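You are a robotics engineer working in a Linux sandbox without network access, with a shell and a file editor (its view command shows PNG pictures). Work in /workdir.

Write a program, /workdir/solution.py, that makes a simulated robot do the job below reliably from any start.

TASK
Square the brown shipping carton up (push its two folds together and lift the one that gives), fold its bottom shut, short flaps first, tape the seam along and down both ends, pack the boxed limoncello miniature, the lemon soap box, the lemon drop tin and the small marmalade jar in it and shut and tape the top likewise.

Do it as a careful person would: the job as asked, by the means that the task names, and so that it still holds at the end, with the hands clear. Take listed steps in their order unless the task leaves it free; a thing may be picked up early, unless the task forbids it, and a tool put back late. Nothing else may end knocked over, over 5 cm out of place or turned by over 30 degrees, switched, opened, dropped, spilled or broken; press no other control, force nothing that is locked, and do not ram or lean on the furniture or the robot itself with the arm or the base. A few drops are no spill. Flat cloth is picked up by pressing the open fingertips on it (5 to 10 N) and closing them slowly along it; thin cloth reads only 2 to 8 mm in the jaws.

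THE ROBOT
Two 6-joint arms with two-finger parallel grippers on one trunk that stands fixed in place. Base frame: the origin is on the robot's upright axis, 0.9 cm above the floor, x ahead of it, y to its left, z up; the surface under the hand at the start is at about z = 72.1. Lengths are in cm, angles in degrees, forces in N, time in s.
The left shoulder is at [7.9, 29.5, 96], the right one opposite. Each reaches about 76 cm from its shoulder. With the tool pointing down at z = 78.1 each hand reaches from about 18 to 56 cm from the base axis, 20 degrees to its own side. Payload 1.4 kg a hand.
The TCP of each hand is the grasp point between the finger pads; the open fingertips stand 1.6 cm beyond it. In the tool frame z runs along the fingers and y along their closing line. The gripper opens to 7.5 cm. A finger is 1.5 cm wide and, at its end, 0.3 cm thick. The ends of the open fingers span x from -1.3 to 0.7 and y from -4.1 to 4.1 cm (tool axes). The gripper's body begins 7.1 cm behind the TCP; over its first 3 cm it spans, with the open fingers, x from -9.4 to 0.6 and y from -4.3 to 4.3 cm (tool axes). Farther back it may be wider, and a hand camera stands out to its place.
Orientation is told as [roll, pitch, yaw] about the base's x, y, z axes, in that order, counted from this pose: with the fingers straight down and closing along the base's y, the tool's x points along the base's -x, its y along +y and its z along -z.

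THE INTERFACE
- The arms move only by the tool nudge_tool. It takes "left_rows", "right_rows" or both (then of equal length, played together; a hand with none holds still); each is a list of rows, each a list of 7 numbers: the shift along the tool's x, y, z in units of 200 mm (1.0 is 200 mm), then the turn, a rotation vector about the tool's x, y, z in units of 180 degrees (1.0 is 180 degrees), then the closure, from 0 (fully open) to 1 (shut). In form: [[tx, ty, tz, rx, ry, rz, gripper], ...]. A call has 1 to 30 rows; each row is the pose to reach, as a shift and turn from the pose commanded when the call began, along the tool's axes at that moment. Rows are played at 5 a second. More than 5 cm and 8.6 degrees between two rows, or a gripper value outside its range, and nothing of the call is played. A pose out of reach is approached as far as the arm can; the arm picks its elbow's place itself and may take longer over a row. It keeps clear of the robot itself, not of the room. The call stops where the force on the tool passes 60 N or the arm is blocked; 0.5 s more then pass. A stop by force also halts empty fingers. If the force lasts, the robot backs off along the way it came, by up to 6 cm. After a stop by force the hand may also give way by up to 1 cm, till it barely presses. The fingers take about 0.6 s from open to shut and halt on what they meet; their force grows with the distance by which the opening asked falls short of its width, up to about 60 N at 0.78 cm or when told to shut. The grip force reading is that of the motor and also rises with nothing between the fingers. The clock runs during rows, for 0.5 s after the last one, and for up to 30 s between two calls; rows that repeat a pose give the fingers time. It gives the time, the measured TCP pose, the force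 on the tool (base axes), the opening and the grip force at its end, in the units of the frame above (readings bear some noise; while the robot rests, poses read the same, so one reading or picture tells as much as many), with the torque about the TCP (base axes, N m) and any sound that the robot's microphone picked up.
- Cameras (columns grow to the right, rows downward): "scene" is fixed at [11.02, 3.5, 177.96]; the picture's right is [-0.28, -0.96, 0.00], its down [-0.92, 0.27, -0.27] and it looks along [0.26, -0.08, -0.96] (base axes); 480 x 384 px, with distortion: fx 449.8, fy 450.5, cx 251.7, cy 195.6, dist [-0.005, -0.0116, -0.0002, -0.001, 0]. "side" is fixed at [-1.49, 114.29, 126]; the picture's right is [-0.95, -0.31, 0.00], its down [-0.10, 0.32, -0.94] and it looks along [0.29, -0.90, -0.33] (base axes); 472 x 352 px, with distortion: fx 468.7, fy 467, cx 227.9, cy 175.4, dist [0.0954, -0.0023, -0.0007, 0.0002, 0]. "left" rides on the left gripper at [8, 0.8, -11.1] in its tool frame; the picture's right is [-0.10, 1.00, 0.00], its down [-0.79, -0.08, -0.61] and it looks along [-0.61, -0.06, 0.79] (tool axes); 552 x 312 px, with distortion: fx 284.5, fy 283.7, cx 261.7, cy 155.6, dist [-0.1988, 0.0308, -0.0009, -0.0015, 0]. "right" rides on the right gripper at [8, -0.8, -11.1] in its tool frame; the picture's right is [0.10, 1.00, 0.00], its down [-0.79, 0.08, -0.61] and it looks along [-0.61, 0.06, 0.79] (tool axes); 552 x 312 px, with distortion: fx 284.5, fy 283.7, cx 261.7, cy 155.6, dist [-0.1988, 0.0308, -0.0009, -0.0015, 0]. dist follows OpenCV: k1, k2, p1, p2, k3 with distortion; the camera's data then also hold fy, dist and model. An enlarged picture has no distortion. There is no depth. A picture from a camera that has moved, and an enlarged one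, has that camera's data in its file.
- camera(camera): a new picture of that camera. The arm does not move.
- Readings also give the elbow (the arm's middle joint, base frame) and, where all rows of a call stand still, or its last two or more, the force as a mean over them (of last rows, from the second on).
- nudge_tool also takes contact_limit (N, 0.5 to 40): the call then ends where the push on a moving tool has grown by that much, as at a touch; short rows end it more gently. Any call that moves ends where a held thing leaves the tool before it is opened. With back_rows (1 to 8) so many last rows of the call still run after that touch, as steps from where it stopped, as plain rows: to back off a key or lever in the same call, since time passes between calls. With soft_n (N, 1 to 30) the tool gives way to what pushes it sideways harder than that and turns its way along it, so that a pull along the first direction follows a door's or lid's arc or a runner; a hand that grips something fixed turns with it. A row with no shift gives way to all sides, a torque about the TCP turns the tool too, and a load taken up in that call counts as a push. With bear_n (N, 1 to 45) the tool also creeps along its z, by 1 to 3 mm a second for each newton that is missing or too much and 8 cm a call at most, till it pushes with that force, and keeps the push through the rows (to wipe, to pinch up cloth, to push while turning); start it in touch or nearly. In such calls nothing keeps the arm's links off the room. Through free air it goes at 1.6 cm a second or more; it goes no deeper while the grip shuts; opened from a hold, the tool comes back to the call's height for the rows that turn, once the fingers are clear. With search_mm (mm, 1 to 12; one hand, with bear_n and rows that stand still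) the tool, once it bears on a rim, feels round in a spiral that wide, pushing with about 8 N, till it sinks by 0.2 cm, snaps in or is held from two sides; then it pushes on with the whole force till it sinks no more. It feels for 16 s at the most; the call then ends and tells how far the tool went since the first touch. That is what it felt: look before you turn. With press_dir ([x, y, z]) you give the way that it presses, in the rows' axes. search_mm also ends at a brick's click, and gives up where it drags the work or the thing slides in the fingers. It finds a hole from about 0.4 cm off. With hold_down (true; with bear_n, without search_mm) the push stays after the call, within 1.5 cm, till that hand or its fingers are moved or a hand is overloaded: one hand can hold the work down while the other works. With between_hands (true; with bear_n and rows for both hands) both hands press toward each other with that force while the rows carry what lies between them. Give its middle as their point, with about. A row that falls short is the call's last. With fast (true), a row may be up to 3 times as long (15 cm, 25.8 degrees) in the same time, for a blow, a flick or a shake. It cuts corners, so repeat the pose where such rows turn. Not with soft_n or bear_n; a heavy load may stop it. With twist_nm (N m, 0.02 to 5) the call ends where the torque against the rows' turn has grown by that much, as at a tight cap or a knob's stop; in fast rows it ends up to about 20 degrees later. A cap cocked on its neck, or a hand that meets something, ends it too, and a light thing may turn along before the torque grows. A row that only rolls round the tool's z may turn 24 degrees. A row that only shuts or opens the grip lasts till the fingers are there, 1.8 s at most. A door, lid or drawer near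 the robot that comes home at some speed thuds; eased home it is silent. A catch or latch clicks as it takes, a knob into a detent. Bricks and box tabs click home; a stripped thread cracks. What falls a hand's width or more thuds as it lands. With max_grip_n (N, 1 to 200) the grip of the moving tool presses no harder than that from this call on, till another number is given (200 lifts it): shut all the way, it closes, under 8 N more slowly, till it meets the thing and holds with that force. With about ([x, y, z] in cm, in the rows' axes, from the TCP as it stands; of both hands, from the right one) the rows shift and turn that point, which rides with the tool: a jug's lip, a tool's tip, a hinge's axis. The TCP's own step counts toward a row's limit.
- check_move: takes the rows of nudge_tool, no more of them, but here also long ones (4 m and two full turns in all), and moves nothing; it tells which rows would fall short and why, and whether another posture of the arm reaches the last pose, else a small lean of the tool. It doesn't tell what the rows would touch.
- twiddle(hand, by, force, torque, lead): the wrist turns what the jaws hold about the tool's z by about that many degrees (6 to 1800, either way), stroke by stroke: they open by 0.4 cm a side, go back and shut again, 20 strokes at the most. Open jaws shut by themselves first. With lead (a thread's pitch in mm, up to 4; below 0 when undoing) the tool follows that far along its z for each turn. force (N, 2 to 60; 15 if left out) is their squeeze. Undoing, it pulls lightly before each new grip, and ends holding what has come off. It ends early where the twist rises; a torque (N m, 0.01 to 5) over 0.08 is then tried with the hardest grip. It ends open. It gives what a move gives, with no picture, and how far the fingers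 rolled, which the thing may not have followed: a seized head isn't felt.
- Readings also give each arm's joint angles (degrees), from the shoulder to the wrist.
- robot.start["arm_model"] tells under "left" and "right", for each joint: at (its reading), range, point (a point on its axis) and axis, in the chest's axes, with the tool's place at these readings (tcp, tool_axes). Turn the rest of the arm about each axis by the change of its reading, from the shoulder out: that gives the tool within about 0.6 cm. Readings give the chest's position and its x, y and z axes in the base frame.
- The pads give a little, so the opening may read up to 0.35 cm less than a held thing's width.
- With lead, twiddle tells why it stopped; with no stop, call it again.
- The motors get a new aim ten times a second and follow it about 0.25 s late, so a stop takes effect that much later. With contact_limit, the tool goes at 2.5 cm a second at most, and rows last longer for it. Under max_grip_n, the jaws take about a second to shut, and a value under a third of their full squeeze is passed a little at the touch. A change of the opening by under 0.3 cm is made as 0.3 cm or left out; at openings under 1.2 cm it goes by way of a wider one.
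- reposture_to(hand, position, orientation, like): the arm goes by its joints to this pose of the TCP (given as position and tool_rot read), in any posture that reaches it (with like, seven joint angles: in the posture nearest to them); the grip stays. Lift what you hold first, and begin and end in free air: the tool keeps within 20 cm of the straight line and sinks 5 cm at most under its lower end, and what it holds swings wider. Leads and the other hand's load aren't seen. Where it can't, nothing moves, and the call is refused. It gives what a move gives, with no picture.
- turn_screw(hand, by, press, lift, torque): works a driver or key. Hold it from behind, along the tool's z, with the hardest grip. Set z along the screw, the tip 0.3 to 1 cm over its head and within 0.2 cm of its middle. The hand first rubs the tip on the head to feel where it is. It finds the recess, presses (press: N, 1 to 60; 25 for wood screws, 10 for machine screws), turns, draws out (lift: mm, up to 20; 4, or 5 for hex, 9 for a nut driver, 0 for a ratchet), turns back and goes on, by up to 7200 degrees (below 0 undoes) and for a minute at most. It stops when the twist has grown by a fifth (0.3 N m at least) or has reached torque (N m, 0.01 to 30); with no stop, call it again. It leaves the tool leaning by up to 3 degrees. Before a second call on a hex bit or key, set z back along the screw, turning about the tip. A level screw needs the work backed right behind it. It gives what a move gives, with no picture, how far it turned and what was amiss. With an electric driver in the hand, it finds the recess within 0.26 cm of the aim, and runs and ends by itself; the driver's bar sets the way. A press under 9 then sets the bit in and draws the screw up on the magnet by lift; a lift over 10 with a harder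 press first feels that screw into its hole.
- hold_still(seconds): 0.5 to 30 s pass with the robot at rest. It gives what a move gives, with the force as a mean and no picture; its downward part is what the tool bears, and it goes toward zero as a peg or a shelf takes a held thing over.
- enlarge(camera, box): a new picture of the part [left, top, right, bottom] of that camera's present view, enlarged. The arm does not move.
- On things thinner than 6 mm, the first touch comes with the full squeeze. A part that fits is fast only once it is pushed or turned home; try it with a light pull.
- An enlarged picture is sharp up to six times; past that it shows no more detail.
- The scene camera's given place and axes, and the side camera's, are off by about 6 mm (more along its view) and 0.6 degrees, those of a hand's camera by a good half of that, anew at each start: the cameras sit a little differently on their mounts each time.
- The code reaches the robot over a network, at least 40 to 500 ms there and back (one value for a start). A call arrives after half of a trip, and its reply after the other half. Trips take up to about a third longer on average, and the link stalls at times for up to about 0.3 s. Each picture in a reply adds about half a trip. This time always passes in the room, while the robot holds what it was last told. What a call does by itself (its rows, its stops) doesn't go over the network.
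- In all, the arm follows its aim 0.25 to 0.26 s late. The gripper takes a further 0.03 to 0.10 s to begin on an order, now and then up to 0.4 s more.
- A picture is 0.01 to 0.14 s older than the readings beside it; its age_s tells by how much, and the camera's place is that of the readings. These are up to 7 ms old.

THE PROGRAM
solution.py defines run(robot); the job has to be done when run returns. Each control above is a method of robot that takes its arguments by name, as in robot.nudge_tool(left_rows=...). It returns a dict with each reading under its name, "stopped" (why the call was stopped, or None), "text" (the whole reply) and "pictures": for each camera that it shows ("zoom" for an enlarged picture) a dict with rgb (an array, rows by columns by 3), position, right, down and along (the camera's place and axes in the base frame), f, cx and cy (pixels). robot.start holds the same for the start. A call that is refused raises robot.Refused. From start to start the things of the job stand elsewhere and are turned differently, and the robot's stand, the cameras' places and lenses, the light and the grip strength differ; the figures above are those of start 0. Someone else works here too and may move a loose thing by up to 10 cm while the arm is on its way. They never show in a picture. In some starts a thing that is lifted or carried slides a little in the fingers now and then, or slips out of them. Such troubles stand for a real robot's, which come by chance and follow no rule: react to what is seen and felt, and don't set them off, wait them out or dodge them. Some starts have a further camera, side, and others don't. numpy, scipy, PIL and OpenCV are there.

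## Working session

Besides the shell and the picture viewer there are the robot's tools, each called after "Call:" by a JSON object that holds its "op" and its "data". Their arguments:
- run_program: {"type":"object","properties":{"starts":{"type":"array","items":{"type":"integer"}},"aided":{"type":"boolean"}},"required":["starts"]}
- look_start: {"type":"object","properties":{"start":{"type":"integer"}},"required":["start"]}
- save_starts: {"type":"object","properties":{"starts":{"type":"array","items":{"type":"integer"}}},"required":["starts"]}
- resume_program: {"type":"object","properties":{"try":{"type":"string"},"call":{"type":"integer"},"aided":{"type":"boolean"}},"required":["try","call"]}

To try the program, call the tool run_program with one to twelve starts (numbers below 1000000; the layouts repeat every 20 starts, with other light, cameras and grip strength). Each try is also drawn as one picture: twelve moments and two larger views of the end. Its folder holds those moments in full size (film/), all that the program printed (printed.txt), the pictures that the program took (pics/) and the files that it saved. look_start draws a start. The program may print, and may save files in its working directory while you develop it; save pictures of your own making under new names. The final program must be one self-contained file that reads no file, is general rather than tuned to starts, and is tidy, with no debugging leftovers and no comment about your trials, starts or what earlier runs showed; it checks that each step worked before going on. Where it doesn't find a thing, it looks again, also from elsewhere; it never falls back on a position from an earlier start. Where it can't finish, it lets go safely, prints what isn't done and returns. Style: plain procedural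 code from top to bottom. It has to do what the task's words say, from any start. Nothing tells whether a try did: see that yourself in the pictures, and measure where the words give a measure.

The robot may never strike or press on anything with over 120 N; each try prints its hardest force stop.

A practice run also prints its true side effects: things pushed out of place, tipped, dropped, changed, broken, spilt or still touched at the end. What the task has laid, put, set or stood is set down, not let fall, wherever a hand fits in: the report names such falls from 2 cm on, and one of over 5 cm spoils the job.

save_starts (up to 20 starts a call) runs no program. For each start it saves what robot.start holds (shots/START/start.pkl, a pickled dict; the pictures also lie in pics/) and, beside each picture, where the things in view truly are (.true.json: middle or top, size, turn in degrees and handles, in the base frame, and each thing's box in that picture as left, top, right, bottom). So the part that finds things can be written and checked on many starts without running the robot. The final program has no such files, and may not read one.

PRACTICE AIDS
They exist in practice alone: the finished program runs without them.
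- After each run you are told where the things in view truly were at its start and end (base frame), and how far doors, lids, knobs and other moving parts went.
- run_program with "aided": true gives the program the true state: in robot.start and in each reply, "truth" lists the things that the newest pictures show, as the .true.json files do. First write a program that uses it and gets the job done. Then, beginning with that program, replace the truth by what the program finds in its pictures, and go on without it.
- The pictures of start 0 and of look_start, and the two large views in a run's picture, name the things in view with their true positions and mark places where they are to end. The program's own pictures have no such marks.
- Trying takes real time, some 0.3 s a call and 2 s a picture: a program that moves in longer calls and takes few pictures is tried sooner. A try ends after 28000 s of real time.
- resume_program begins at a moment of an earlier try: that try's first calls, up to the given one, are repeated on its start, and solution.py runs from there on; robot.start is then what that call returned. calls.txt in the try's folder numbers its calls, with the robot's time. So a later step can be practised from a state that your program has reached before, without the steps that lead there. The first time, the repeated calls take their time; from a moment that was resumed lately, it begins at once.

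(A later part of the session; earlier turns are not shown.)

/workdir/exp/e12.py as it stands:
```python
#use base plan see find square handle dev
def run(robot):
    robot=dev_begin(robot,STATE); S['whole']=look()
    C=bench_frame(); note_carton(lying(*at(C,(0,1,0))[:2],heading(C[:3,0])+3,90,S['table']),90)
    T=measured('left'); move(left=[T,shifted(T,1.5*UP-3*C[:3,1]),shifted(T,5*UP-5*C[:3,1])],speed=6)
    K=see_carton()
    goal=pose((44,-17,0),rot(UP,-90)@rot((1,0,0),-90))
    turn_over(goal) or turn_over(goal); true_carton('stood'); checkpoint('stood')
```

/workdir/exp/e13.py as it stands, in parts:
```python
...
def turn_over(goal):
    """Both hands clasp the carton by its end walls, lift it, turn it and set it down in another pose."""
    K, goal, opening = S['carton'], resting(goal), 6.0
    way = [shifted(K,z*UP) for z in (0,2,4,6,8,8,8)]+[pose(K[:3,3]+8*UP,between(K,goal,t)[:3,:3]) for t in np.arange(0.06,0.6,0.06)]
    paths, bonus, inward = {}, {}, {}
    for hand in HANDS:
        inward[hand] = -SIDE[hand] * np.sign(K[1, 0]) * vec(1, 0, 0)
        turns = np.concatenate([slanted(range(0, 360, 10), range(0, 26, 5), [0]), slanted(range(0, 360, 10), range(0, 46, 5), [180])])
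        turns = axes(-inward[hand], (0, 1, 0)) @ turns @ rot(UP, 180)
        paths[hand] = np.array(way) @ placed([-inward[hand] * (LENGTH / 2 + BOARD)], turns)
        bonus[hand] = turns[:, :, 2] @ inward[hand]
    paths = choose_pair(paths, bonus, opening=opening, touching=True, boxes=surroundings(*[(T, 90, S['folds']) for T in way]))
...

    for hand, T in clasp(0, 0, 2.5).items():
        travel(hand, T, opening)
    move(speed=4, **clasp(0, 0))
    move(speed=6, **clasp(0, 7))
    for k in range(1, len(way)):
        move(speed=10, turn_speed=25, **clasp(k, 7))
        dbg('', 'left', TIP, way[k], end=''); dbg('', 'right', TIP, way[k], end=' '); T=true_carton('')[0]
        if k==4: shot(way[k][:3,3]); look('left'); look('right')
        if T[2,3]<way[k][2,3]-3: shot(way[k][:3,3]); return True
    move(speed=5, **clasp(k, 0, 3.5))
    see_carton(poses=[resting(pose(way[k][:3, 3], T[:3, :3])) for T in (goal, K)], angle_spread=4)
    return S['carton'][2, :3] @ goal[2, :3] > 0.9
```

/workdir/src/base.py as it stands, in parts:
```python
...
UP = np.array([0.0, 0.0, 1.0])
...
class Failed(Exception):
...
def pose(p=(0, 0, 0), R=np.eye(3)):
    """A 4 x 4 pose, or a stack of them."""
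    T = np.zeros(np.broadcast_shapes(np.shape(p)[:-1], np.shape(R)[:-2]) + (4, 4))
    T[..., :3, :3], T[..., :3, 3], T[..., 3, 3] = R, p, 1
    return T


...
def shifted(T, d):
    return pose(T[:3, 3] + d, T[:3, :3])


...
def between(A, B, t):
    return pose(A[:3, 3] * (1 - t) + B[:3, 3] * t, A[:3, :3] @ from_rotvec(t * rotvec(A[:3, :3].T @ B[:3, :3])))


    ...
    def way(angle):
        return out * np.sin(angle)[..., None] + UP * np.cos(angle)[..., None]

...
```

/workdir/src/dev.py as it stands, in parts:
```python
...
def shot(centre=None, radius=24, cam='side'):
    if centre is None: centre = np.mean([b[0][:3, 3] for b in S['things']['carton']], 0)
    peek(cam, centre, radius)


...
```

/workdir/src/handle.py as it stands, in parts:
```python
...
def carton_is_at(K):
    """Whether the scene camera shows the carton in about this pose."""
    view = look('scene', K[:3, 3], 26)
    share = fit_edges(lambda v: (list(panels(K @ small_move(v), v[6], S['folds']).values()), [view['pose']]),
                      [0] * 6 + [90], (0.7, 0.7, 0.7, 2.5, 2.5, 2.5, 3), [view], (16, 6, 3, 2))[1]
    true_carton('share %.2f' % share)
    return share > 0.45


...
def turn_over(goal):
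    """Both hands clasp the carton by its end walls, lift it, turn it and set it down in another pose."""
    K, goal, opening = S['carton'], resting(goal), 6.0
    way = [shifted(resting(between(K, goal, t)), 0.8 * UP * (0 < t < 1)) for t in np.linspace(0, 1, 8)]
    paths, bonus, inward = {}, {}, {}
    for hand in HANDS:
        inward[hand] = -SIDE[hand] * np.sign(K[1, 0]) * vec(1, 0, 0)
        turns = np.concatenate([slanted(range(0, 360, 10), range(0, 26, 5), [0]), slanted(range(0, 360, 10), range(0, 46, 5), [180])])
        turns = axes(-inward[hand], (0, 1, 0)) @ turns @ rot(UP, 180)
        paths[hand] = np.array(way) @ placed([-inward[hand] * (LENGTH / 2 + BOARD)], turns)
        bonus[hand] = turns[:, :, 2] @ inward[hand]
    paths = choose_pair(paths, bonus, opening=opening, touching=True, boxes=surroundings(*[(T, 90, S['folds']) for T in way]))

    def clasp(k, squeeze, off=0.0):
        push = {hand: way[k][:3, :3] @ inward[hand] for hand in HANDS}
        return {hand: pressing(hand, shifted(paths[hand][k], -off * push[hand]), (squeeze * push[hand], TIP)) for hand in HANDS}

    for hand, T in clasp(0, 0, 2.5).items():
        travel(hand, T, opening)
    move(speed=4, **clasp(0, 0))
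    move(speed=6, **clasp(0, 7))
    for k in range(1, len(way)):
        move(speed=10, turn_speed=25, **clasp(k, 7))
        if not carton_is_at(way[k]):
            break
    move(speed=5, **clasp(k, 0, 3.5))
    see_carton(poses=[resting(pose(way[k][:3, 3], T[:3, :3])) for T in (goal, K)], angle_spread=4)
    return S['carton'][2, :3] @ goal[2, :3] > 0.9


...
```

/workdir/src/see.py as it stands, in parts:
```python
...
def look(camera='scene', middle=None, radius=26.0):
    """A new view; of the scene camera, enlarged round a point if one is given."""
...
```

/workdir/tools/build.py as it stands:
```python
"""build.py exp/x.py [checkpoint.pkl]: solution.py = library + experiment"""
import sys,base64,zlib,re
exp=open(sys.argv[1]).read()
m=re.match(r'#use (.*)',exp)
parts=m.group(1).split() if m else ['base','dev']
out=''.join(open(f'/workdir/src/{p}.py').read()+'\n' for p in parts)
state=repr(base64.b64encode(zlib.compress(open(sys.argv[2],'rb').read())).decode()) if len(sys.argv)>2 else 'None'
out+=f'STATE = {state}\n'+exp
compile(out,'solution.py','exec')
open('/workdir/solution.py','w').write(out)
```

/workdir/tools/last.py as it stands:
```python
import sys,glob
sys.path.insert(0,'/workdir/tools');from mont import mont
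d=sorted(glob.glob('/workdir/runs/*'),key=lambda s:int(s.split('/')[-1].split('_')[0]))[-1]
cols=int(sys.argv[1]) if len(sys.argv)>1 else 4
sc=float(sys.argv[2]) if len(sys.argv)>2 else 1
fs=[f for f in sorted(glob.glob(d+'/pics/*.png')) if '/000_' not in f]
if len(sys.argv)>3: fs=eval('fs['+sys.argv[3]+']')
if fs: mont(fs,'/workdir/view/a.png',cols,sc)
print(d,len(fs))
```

Call:
{"op": "resume_program", "data": {"try": "025_start15", "call": 124, "aided": true}}

```text
start 15: the program ran to its end; ended at 362 s after 25 calls; force stops 0; side effects: order carton right is still touched; order carton left is still touched; order carton right bottom is still touched; picture: runs/032_start15/film.png
truly, at the start (base frame, cm): brown shipping carton middle [49.6, -11.7, 72.2], turned -96.0 degrees; boxed limoncello miniature middle [62.2, 21.3, 74.7], turned 172.0 degrees; brown shipping carton inside top [45.1, -11.2, 79.9], turned -96.0 degrees; lemon soap box middle [63.9, 29.9, 74.3], turned 172.0 degrees; lemon drop tin middle [64.5, 9.8, 74.2], turned 169.0 degrees; small marmalade jar middle [55.7, 11.5, 74.8], turned 169.0 degrees; brown shipping carton front bottom flap middle [40.7, -10.8, 72.2], turned to 0.0 degrees (shut 90.0, open 0.0); brown shipping carton back bottom flap middle [39.2, -25.7, 73.1], turned to 0.0 degrees (shut 90.0, open 0.0); brown shipping carton left bottom flap middle [41.5, -7.3, 72.8], turned to 0.0 degrees (shut 90.0, open 0.0); brown shipping carton back wall middle [48.0, -26.6, 73.1], turned to 178.0 degrees (shut 90.0, open 0.0); brown shipping carton left wall middle [49.9, -8.2, 72.8], turned to 2.0 degrees (shut 90.0, open 0.0); terracotta tile middle [45.8, 64.3, 72.5], turned -88.0 degrees; brown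 shipping carton front top flap middle [58.4, -12.6, 72.2], turned to 0.0 degrees (shut 90.0, open 0.0); brown shipping carton left top flap middle [58.4, -9.1, 72.8], turned to 0.0 degrees (shut 90.0, open 0.0); brown shipping carton back top flap middle [56.9, -27.5, 73.1], turned to 0.0 degrees (shut 90.0, open 0.0); folded blue t-shirt middle [65.2, 64.1, 77.2], turned -87.0 degrees
truly, at the end (base frame, cm): brown shipping carton middle [53.0, -9.1, 76.7], turned -80.0 degrees; boxed limoncello miniature middle [62.2, 21.3, 74.7], turned 172.0 degrees; brown shipping carton inside top [48.1, -6.8, 83.7], turned -80.0 degrees; lemon soap box middle [63.9, 29.9, 74.3], turned 172.0 degrees; lemon drop tin middle [64.5, 9.8, 74.2], turned 169.0 degrees; small marmalade jar middle [55.7, 11.5, 74.8], turned 169.0 degrees; brown shipping carton right bottom flap middle [46.8, -22.7, 88.6], turned to 1.4 degrees (shut 90.0, open 0.0); brown shipping carton right wall middle [55.1, -21.3, 88.6], turned to 48.3 degrees (shut 90.0, open 0.0); brown shipping carton left wall middle [51.6, -1.2, 79.6], turned to 48.3 degrees (shut 90.0, open 0.0); brown shipping carton back wall middle [53.7, -13.3, 91.4], turned to 131.7 degrees (shut 90.0, open 0.0); brown shipping carton back bottom flap middle [45.0, -14.9, 91.4], turned to 0.5 degrees (shut 90.0, open 0.0); brown shipping carton left top flap middle [60.0, 0.3, 79.6], turned to 0.0 degrees (shut 90.0, open 0.0); brown shipping carton right top flap middle [63.5, -19.8, 88.5], turned to -0.0 degrees (shut 90.0, open 0.0); brown shipping carton left bottom flap middle [43.3, -2.7, 79.5], turned to 0.6 degrees (shut 90.0, open 0.0); brown shipping carton back top flap middle [62.5, -11.8, 91.4], turned to 0.0 degrees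 (shut 90.0, open 0.0); brown shipping carton front top flap middle [61.8, -7.6, 76.8], turned to 1.1 degrees (shut 90.0, open 0.0)
truly, parts that move: brown shipping carton front bottom flap turns from 90 (shut) to 0 (open) degrees: 0 at the start, 0 to 0 on the way, 0 at the end; brown shipping carton back bottom flap turns from 90 (shut) to 0 (open) degrees: 0 at the start, 0 to 0.5 on the way, 0.5 at the end; brown shipping carton left bottom flap turns from 90 (shut) to 0 (open) degrees: 0 at the start, 0 to 0.6 on the way, 0.6 at the end; brown shipping carton back wall turns from 90 (shut) to 0 (open) degrees: 178 at the start, 90.1 to 178 on the way, 131.7 at the end; brown shipping carton left wall turns from 90 (shut) to 0 (open) degrees: 2 at the start, 2 to 89.9 on the way, 48.3 at the end; brown shipping carton front top flap turns from 90 (shut) to 0 (open) degrees: 0 at the start, 0 to 1.7 on the way, 1.1 at the end; brown shipping carton left top flap turns from 90 (shut) to 0 (open) degrees: 0 at the start, 0 to 0 on the way, 0 at the end; brown shipping carton back top flap turns from 90 (shut) to 0 (open) degrees: 0 at the start, 0 to 0 on the way, 0 at the end
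   seen (52.9 -12.1 79.2) az -95 (89.1) share 0.75 wide 0.0
   choose l free 0.9 room 13 z (0.09 -0.92 -0.39) q (20 42 90 3 34 -57)
   choose r free 2.0 room 23 z (0.18 0.80 -0.56) q (-14 53 77 52 34 69)
 l (-11.5 -0.2 -0.7)(2 7 -2) r (11.4 -0.2 -0.4)(0 -7 -2) [132]  carton (52.8 -12.7 80.8) e az -95 z 0.03 fz -0.02 nz 1.00 ang 88.0  rb=2
 l (-11.4 -0.1 -0.8)(2 7 -2) r (11.4 -0.0 -0.3)(1 -8 -3) [133]  carton (52.8 -12.7 82.9) e az -95 z 0.04 fz -0.02 nz 1.00 ang 87.5  rb=2
 l (-11.4 -0.2 -0.8)(2 7 -3) r (11.4 0.1 -0.3)(2 -9 -4) [134]  carton (52.8 -12.7 84.8) e az -95 z 0.04 fz -0.02 nz 1.00 ang 87.2  rb=2
 l (-11.5 -0.1 -1.0)(3 7 -2) r (11.4 0.0 -0.3)(2 -7 -2) [135]  carton (52.8 -12.7 86.7) e az -95 z 0.05 fz -0.02 nz 1.00 ang 86.8  rb=2
 l (-11.5 -0.1 -1.0)(2 7 -2) r (11.4 0.0 -0.3)(1 -6 -1) [139]  carton (52.8 -12.7 86.7) e az -95 z 0.05 fz -0.02 nz 1.00 ang 86.8  rb=2
 l (-11.5 -0.1 -1.0)(2 7 -2) r (11.4 0.0 -0.3)(1 -7 -1) [140]  carton (52.8 -12.7 86.7) e az -95 z 0.05 fz -0.02 nz 1.00 ang 86.8  rb=2
 l (-11.5 -0.4 -1.2)(-0 8 -1) r (11.4 -0.3 -0.4)(-0 -6 -2) [141]  carton (52.4 -12.7 86.7) e az -95 z 0.05 fz -0.13 nz 0.99 ang 86.5  rb=2
 l (-11.5 -0.3 -1.2)(1 8 -2) r (11.4 -0.2 -0.4)(-3 -6 -1) [142]  carton (52.4 -12.7 86.7) e az -94 z 0.05 fz -0.22 nz 0.97 ang 86.5  rb=2
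 l (-11.4 -0.2 -1.4)(0 7 -2) r (11.5 -0.1 -0.3)(-1 -6 -1) [143]  carton (52.4 -12.7 86.6) e az -93 z 0.05 fz -0.32 nz 0.95 ang 86.5  rb=2
 l (-11.5 -0.0 -1.3)(1 7 -2) r (11.5 0.0 -0.1)(-2 -6 -1) [144]  carton (52.6 -12.8 86.7) e az -92 z 0.04 fz -0.41 nz 0.91 ang 86.5  rb=2
 l (-9.6 -1.1 -0.9)(-0 2 -2) r (10.0 -0.6 -0.1)(-2 0 0) [145]  carton (52.6 -12.6 86.9) e az -89 z 0.45 fz 0.03 nz 0.89 ang 55.4  rb=1 ft=1
 l (-9.0 -1.6 -0.8)(-1 2 -1) r (9.8 -0.8 0.1)(-2 -1 1) [146]  carton (53.2 -12.2 86.1) e az -75 z 0.43 fz -0.17 nz 0.89 ang 51.8  rb=1 ft=2
 l (-8.7 -1.9 -0.3)(-2 2 -1) r (9.7 -0.8 0.0)(-2 1 -1) [147]  carton (53.4 -11.2 84.1) e az -80 z 0.41 fz 0.00 nz 0.91 ang 48.3  rb=1 ft=1
[148] stood carton (53.4 -11.2 84.1) e az -80 z 0.41 fz 0.00 nz 0.91 ang 48.3  rb=1 ft=1
CHECKPOINT stood call 149 clock 361.6
```

```bash
cd /workdir && python3 tools/last.py 2 1 '-4:'
```

```text
/workdir/runs/032_start15 4
```

View /workdir/view/a.png

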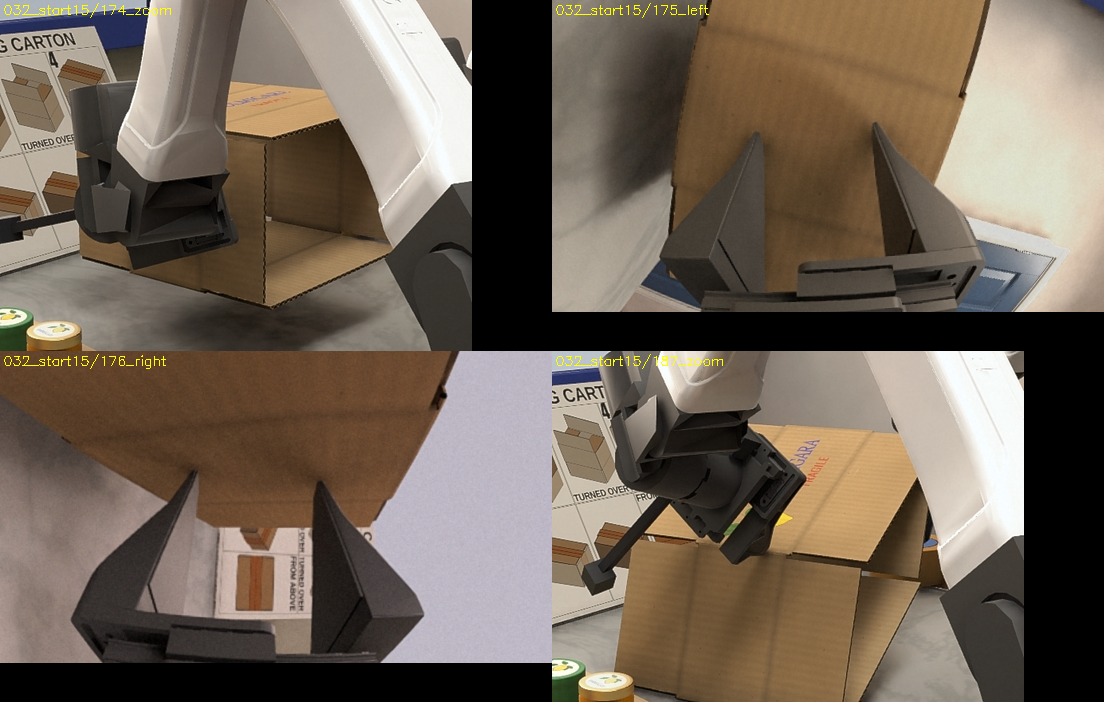

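```bash
cd /workdir && python3 - <<'E'
s=open('exp/e13.py').read()
s=s.replace("way = [shifted(K,z*UP) for z in (0,2,4,6,8,8,8)]+[pose(K[:3,3]+8*UP,between(K,goal,t)[:3,:3]) for t in np.arange(0.06,0.6,0.06)]","way = [shifted(K,d) for d in ((0,0,0),(0,0,8),(-4,0,8),(-8,0,8),(-8,-8,8),(-3,-5,9))]+[pose(K[:3,3]+(-3,-5,9),between(K,goal,t)[:3,:3]) for t in np.arange(0.1,0.6,0.1)]").replace("if k==4: shot(way[k][:3,3]); look('left'); look('right')","")
open('exp/e13.py','w').write(s)
E
python3 tools/build.py exp/e13.py runs/025_start15/ck_over.pkl
```

```text
(no output)
```

Call:
{"op": "resume_program", "data": {"try": "025_start15", "call": 124, "aided": true}}

```text
start 15: the program ran to its end; ended at 344 s after 10 calls; force stops 0; side effects: order carton right is still touched; order carton left is still touched; picture: runs/033_start15/film.png
truly, at the start (base frame, cm): brown shipping carton middle [49.6, -11.7, 72.2], turned -96.0 degrees; boxed limoncello miniature middle [62.2, 21.3, 74.7], turned 172.0 degrees; brown shipping carton inside top [45.1, -11.2, 79.9], turned -96.0 degrees; lemon soap box middle [63.9, 29.9, 74.3], turned 172.0 degrees; lemon drop tin middle [64.5, 9.8, 74.2], turned 169.0 degrees; small marmalade jar middle [55.7, 11.5, 74.8], turned 169.0 degrees; brown shipping carton front bottom flap middle [40.7, -10.8, 72.2], turned to 0.0 degrees (shut 90.0, open 0.0); brown shipping carton back bottom flap middle [39.2, -25.7, 73.1], turned to 0.0 degrees (shut 90.0, open 0.0); brown shipping carton left bottom flap middle [41.5, -7.3, 72.8], turned to 0.0 degrees (shut 90.0, open 0.0); brown shipping carton back wall middle [48.0, -26.6, 73.1], turned to 178.0 degrees (shut 90.0, open 0.0); brown shipping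 carton left wall middle [49.9, -8.2, 72.8], turned to 2.0 degrees (shut 90.0, open 0.0); terracotta tile middle [45.8, 64.3, 72.5], turned -88.0 degrees; brown shipping carton front top flap middle [58.4, -12.6, 72.2], turned to 0.0 degrees (shut 90.0, open 0.0); brown shipping carton left top flap middle [58.4, -9.1, 72.8], turned to 0.0 degrees (shut 90.0, open 0.0); brown shipping carton back top flap middle [56.9, -27.5, 73.1], turned to 0.0 degrees (shut 90.0, open 0.0); folded blue t-shirt middle [65.2, 64.1, 77.2], turned -87.0 degrees
truly, at the end (base frame, cm): brown shipping carton middle [51.9, -13.0, 76.3], turned -97.0 degrees; boxed limoncello miniature middle [62.2, 21.3, 74.7], turned 172.0 degrees; brown shipping carton inside top [47.2, -15.3, 83.4], turned -97.0 degrees; lemon soap box middle [63.9, 29.9, 74.3], turned 172.0 degrees; lemon drop tin middle [64.5, 9.8, 74.2], turned 169.0 degrees; small marmalade jar middle [55.7, 11.5, 74.8], turned 169.0 degrees; brown shipping carton left wall middle [53.2, -2.7, 88.1], turned to 112.8 degrees (shut 90.0, open 0.0); brown shipping carton right wall middle [50.7, -23.3, 79.9], turned to 112.8 degrees (shut 90.0, open 0.0); brown shipping carton left bottom flap middle [44.8, -1.7, 88.1], turned to 0.6 degrees (shut 90.0, open 0.0); brown shipping carton left top flap middle [61.7, -3.7, 88.1], turned to 0.0 degrees (shut 90.0, open 0.0); brown shipping carton right top flap middle [59.1, -24.3, 79.8], turned to -0.0 degrees (shut 90.0, open 0.0); brown shipping carton right bottom flap middle [42.3, -22.1, 79.8], turned to 1.5 degrees (shut 90.0, open 0.0); brown shipping carton back wall middle [52.0, -12.9, 91.6], turned to 67.2 degrees (shut 90.0, open 0.0); brown shipping carton back top flap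 middle [60.8, -14.0, 91.6], turned to 0.0 degrees (shut 90.0, open 0.0); brown shipping carton back bottom flap middle [43.1, -11.8, 91.6], turned to 0.5 degrees (shut 90.0, open 0.0); brown shipping carton front top flap middle [60.8, -14.1, 76.3], turned to 1.0 degrees (shut 90.0, open 0.0)
truly, parts that move: brown shipping carton front bottom flap turns from 90 (shut) to 0 (open) degrees: 0 at the start, 0 to 0 on the way, 0 at the end; brown shipping carton back bottom flap turns from 90 (shut) to 0 (open) degrees: 0 at the start, 0 to 0.5 on the way, 0.5 at the end; brown shipping carton left bottom flap turns from 90 (shut) to 0 (open) degrees: 0 at the start, 0 to 0.6 on the way, 0.6 at the end; brown shipping carton back wall turns from 90 (shut) to 0 (open) degrees: 178 at the start, 67.2 to 178 on the way, 67.2 at the end; brown shipping carton left wall turns from 90 (shut) to 0 (open) degrees: 2 at the start, 2 to 112.8 on the way, 112.8 at the end; brown shipping carton front top flap turns from 90 (shut) to 0 (open) degrees: 0 at the start, 0 to 1 on the way, 1 at the end; brown shipping carton left top flap turns from 90 (shut) to 0 (open) degrees: 0 at the start, 0 to 0 on the way, 0 at the end; brown shipping carton back top flap turns from 90 (shut) to 0 (open) degrees: 0 at the start, 0 to 0 on the way, 0 at the end
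   seen (52.9 -12.1 79.2) az -95 (89.1) share 0.75 wide 0.0
   choose l free 0.9 room 11 z (0.14 -0.92 -0.37) q (28 37 101 -14 42 -54)
   choose r free 2.4 room 19 z (0.20 0.75 -0.63) q (-21 47 81 59 40 61)
 l (-10.4 -0.4 0.8)(3 3 -2) r (10.9 0.0 -0.2)(1 -4 -1) [132]  carton (52.0 -13.0 83.9) e az -97 z -0.37 fz 0.00 nz 0.93 ang 112.7  rb=2
[133] stood carton (52.0 -13.0 84.0) e az -97 z -0.38 fz -0.00 nz 0.93 ang 112.8  rb=2
CHECKPOINT stood call 134 clock 343.5
```

```bash
cd /workdir && sed -i 's/0.8 \* UP \* (0 < t < 1)/-0.3 * UP/' src/handle.py && python3 tools/build.py exp/e12.py runs/025_start15/ck_over.pkl
```

```text
(no output)
```

Call:
{"op": "resume_program", "data": {"try": "025_start15", "call": 124, "aided": true}}

```text
start 15: the program ran to its end; ended at 367 s after 26 calls; force stops 0; side effects: none; picture: runs/034_start15/film.png
truly, at the start (base frame, cm): brown shipping carton middle [49.6, -11.7, 72.2], turned -96.0 degrees; boxed limoncello miniature middle [62.2, 21.3, 74.7], turned 172.0 degrees; brown shipping carton inside top [45.1, -11.2, 79.9], turned -96.0 degrees; lemon soap box middle [63.9, 29.9, 74.3], turned 172.0 degrees; lemon drop tin middle [64.5, 9.8, 74.2], turned 169.0 degrees; small marmalade jar middle [55.7, 11.5, 74.8], turned 169.0 degrees; brown shipping carton front bottom flap middle [40.7, -10.8, 72.2], turned to 0.0 degrees (shut 90.0, open 0.0); brown shipping carton back bottom flap middle [39.2, -25.7, 73.1], turned to 0.0 degrees (shut 90.0, open 0.0); brown shipping carton left bottom flap middle [41.5, -7.3, 72.8], turned to 0.0 degrees (shut 90.0, open 0.0); brown shipping carton back wall middle [48.0, -26.6, 73.1], turned to 178.0 degrees (shut 90.0, open 0.0); brown shipping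 carton left wall middle [49.9, -8.2, 72.8], turned to 2.0 degrees (shut 90.0, open 0.0); terracotta tile middle [45.8, 64.3, 72.5], turned -88.0 degrees; brown shipping carton front top flap middle [58.4, -12.6, 72.2], turned to 0.0 degrees (shut 90.0, open 0.0); brown shipping carton left top flap middle [58.4, -9.1, 72.8], turned to 0.0 degrees (shut 90.0, open 0.0); brown shipping carton back top flap middle [56.9, -27.5, 73.1], turned to 0.0 degrees (shut 90.0, open 0.0); folded blue t-shirt middle [65.2, 64.1, 77.2], turned -87.0 degrees
truly, at the end (base frame, cm): brown shipping carton middle [44.7, -16.0, 72.2], turned -93.0 degrees; boxed limoncello miniature middle [62.2, 21.3, 74.7], turned 172.0 degrees; brown shipping carton inside top [40.2, -15.8, 79.9], turned -93.0 degrees; lemon soap box middle [63.9, 29.9, 74.3], turned 172.0 degrees; lemon drop tin middle [64.5, 9.8, 74.2], turned 169.0 degrees; small marmalade jar middle [55.7, 11.5, 74.8], turned 169.0 degrees; brown shipping carton left wall middle [45.2, -4.9, 79.9], turned to 89.6 degrees (shut 90.0, open 0.0); brown shipping carton right wall middle [44.1, -27.2, 79.9], turned to 89.6 degrees (shut 90.0, open 0.0); brown shipping carton left top flap middle [53.7, -5.2, 79.9], turned to 0.0 degrees (shut 90.0, open 0.0); brown shipping carton right top flap middle [52.6, -27.6, 79.9], turned to -0.0 degrees (shut 90.0, open 0.0); brown shipping carton left bottom flap middle [36.7, -4.5, 79.9], turned to 0.6 degrees (shut 90.0, open 0.0); brown shipping carton right bottom flap middle [35.7, -26.7, 79.9], turned to 1.4 degrees (shut 90.0, open 0.0); brown shipping carton back wall middle [44.6, -16.1, 87.6], turned to 90.4 degrees (shut 90.0, open 0.0); brown shipping carton back top flap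 middle [53.5, -16.5, 87.5], turned to 0.3 degrees (shut 90.0, open 0.0); brown shipping carton back bottom flap middle [35.8, -15.7, 87.5], turned to 0.8 degrees (shut 90.0, open 0.0); brown shipping carton front top flap middle [53.5, -16.4, 72.3], turned to 1.1 degrees (shut 90.0, open 0.0)
truly, parts that move: brown shipping carton front bottom flap turns from 90 (shut) to 0 (open) degrees: 0 at the start, 0 to 1.1 on the way, 1.1 at the end; brown shipping carton back bottom flap turns from 90 (shut) to 0 (open) degrees: 0 at the start, 0 to 0.8 on the way, 0.8 at the end; brown shipping carton left bottom flap turns from 90 (shut) to 0 (open) degrees: 0 at the start, 0 to 0.6 on the way, 0.6 at the end; brown shipping carton back wall turns from 90 (shut) to 0 (open) degrees: 178 at the start, 89.7 to 178 on the way, 90.4 at the end; brown shipping carton left wall turns from 90 (shut) to 0 (open) degrees: 2 at the start, 2 to 90.3 on the way, 89.6 at the end; brown shipping carton front top flap turns from 90 (shut) to 0 (open) degrees: 0 at the start, 0 to 2.1 on the way, 1.1 at the end; brown shipping carton left top flap turns from 90 (shut) to 0 (open) degrees: 0 at the start, 0 to 0 on the way, 0 at the end; brown shipping carton back top flap turns from 90 (shut) to 0 (open) degrees: 0 at the start, 0 to 0.3 on the way, 0.3 at the end
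   seen (52.9 -12.1 79.2) az -95 (89.1) share 0.75 wide 0.0
   choose l free 0.6 room 13 z (-0.14 -0.91 -0.40) q (27 47 88 10 29 -29)
   choose r free 2.2 room 6 z (-0.11 0.77 -0.63) q (-21 57 76 78 48 61)
[133] share 0.69 carton (51.8 -13.3 82.1) e az -94 z 0.00 fz -0.22 nz 0.98 ang 90.3  rb=2
[135] share 0.82 carton (50.6 -14.0 84.2) e az -93 z -0.00 fz -0.42 nz 0.91 ang 89.9  rb=2
[137] share 0.08 carton (47.9 -14.3 79.9) e az -92 z 0.00 fz -0.00 nz 1.00 ang 84.3  rb=2 ft=1
   seen (47.8 -14.7 79.2) az -92 (88.1) share 0.67 wide 0.0
   choose l free 1.3 room 12 z (-0.21 -0.91 -0.37) q (26 52 79 20 25 -26)
   choose r free 2.2 room 6 z (-0.11 0.77 -0.63) q (-21 57 76 78 48 61)
[145] share 0.72 carton (47.4 -15.5 82.2) e az -92 z 0.00 fz -0.22 nz 0.98 ang 89.8  fb=1 rb=1 ft=2
[147] share 0.13 carton (44.7 -15.8 79.9) e az -92 z 0.00 fz 0.00 nz 1.00 ang 90.2  rb=1 ft=1
   seen (44.6 -15.7 79.2) az -93 (89.1) share 0.74 wide 0.0
[149] stood carton (44.7 -16.0 79.9) e az -93 z -0.00 fz 0.00 nz 1.00 ang 89.6  rb=1 ft=1
CHECKPOINT stood call 150 clock 366.9
```

```bash
cd /workdir && sed -i 's/turn_over(goal) or turn_over(goal);/any(turn_over(goal) for _ in range(6));/' exp/e12.py && sed -i "s/    true_carton('share %.2f' % share)/    print('%.2f' % share, end=' ')/" src/handle.py && python3 tools/build.py exp/e12.py runs/025_start15/ck_over.pkl
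```

```text
(no output)
```

Call:
{"op": "resume_program", "data": {"try": "025_start15", "call": 124, "aided": true}}

```text
start 15: the program ran to its end; ended at 427 s after 66 calls; force stops 0; side effects: none; picture: runs/035_start15/film.png
truly, at the start (base frame, cm): brown shipping carton middle [49.6, -11.7, 72.2], turned -96.0 degrees; boxed limoncello miniature middle [62.2, 21.3, 74.7], turned 172.0 degrees; brown shipping carton inside top [45.1, -11.2, 79.9], turned -96.0 degrees; lemon soap box middle [63.9, 29.9, 74.3], turned 172.0 degrees; lemon drop tin middle [64.5, 9.8, 74.2], turned 169.0 degrees; small marmalade jar middle [55.7, 11.5, 74.8], turned 169.0 degrees; brown shipping carton front bottom flap middle [40.7, -10.8, 72.2], turned to 0.0 degrees (shut 90.0, open 0.0); brown shipping carton back bottom flap middle [39.2, -25.7, 73.1], turned to 0.0 degrees (shut 90.0, open 0.0); brown shipping carton left bottom flap middle [41.5, -7.3, 72.8], turned to 0.0 degrees (shut 90.0, open 0.0); brown shipping carton back wall middle [48.0, -26.6, 73.1], turned to 178.0 degrees (shut 90.0, open 0.0); brown shipping carton left wall middle [49.9, -8.2, 72.8], turned to 2.0 degrees (shut 90.0, open 0.0); terracotta tile middle [45.8, 64.3, 72.5], turned -88.0 degrees; brown shipping carton front top flap middle [58.4, -12.6, 72.2], turned to 0.0 degrees (shut 90.0, open 0.0); brown shipping carton left top flap middle [58.4, -9.1, 72.8], turned to 0.0 degrees (shut 90.0, open 0.0); brown shipping carton back top flap middle [56.9, -27.5, 73.1], turned to 0.0 degrees (shut 90.0, open 0.0); folded blue t-shirt middle [65.2, 64.1, 77.2], turned -87.0 degrees
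truly, at the end (base frame, cm): brown shipping carton middle [40.0, -17.9, 72.2], turned -94.0 degrees; boxed limoncello miniature middle [62.2, 21.3, 74.7], turned 172.0 degrees; lemon soap box middle [63.9, 29.9, 74.3], turned 172.0 degrees; lemon drop tin middle [64.5, 9.8, 74.2], turned 169.0 degrees; small marmalade jar middle [55.7, 11.5, 74.8], turned 169.0 degrees; brown shipping carton right wall middle [39.1, -29.1, 79.9], turned to 89.8 degrees (shut 90.0, open 0.0); brown shipping carton left wall middle [40.8, -6.8, 79.9], turned to 89.8 degrees (shut 90.0, open 0.0); brown shipping carton right top flap middle [47.6, -29.7, 79.9], turned to -0.0 degrees (shut 90.0, open 0.0); brown shipping carton left top flap middle [49.3, -7.4, 79.9], turned to 0.0 degrees (shut 90.0, open 0.0); brown shipping carton right bottom flap middle [30.7, -28.3, 79.9], turned to 1.4 degrees (shut 90.0, open 0.0); brown shipping carton left bottom flap middle [32.3, -6.2, 79.9], turned to 0.6 degrees (shut 90.0, open 0.0); brown shipping carton back wall middle [40.0, -17.9, 87.6], turned to 90.2 degrees (shut 90.0, open 0.0); brown shipping carton back top flap middle [48.8, -18.6, 87.5], turned to 0.8 degrees (shut 90.0, open 0.0); brown shipping carton back bottom flap middle [31.1, -17.3, 87.5], turned to 1.4 degrees (shut 90.0, open 0.0); brown shipping carton front top flap middle [48.8, -18.6, 72.3], turned to 1.1 degrees (shut 90.0, open 0.0); brown shipping carton front bottom flap middle [31.1, -17.2, 72.2], turned to 0.6 degrees (shut 90.0, open 0.0)
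truly, parts that move: brown shipping carton front bottom flap turns from 90 (shut) to 0 (open) degrees: 0 at the start, 0 to 1.2 on the way, 0.6 at the end; brown shipping carton back bottom flap turns from 90 (shut) to 0 (open) degrees: 0 at the start, 0 to 1.5 on the way, 1.4 at the end; brown shipping carton left bottom flap turns from 90 (shut) to 0 (open) degrees: 0 at the start, 0 to 0.6 on the way, 0.6 at the end; brown shipping carton back wall turns from 90 (shut) to 0 (open) degrees: 178 at the start, 89.5 to 178 on the way, 90.2 at the end; brown shipping carton left wall turns from 90 (shut) to 0 (open) degrees: 2 at the start, 2 to 90.5 on the way, 89.8 at the end; brown shipping carton front top flap turns from 90 (shut) to 0 (open) degrees: 0 at the start, 0 to 2.5 on the way, 1.1 at the end; brown shipping carton left top flap turns from 90 (shut) to 0 (open) degrees: 0 at the start, 0 to 0 on the way, 0 at the end; brown shipping carton back top flap turns from 90 (shut) to 0 (open) degrees: 0 at the start, 0 to 0.8 on the way, 0.8 at the end
   seen (52.9 -12.1 79.2) az -95 (89.1) share 0.75 wide 0.0
   choose l free 0.6 room 13 z (-0.14 -0.91 -0.40) q (27 47 88 10 29 -29)
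   choose r free 2.2 room 6 z (-0.11 0.77 -0.63) q (-21 57 76 78 48 61)
0.70 0.83 0.06    seen (48.1 -14.6 79.2) az -92 (88.4) share 0.73 wide 0.0
   choose l free 1.2 room 12 z (-0.21 -0.91 -0.37) q (26 52 79 20 25 -26)
   choose r free 2.2 room 7 z (-0.11 0.77 -0.63) q (-21 57 76 78 48 61)
0.71 0.11    seen (44.8 -15.7 79.2) az -92 (89.1) share 0.73 wide 0.0
   choose l free 2.3 room 15 z (-0.22 -0.94 -0.26) q (24 55 81 9 19 -12)
   choose r free 2.0 room 5 z (-0.10 0.82 -0.56) q (-22 61 74 81 44 57)
0.72 0.12    seen (43.0 -16.4 79.2) az -93 (89.4) share 0.69 wide 0.0
   choose l free 3.2 room 13 z (-0.22 -0.94 -0.26) q (24 55 81 9 19 -12)
   choose r free 2.0 room 5 z (-0.10 0.82 -0.56) q (-22 61 74 81 44 57)
0.59 0.13    seen (41.6 -17.0 79.2) az -93 (89.6) share 0.65 wide 0.0
   choose l free 3.2 room 12 z (-0.26 -0.94 -0.22) q (24 59 74 15 15 -6)
   choose r free 2.2 room 6 z (-0.11 0.77 -0.63) q (-21 57 76 78 48 61)
0.58 0.15    seen (41.5 -17.4 79.2) az -94 (89.6) share 0.64 wide 0.0
   choose l free 3.2 room 12 z (-0.26 -0.94 -0.22) q (24 59 74 15 15 -6)
   choose r free 2.0 room 5 z (-0.10 0.82 -0.56) q (-22 61 74 81 44 57)
0.57 0.15    seen (40.1 -17.7 79.2) az -94 (89.5) share 0.63 wide 0.0
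[189] stood carton (40.0 -17.9 79.9) e az -94 z 0.00 fz 0.00 nz 1.00 ang 89.8  rb=1 bb=1 ft=1
CHECKPOINT stood call 190 clock 426.6
```

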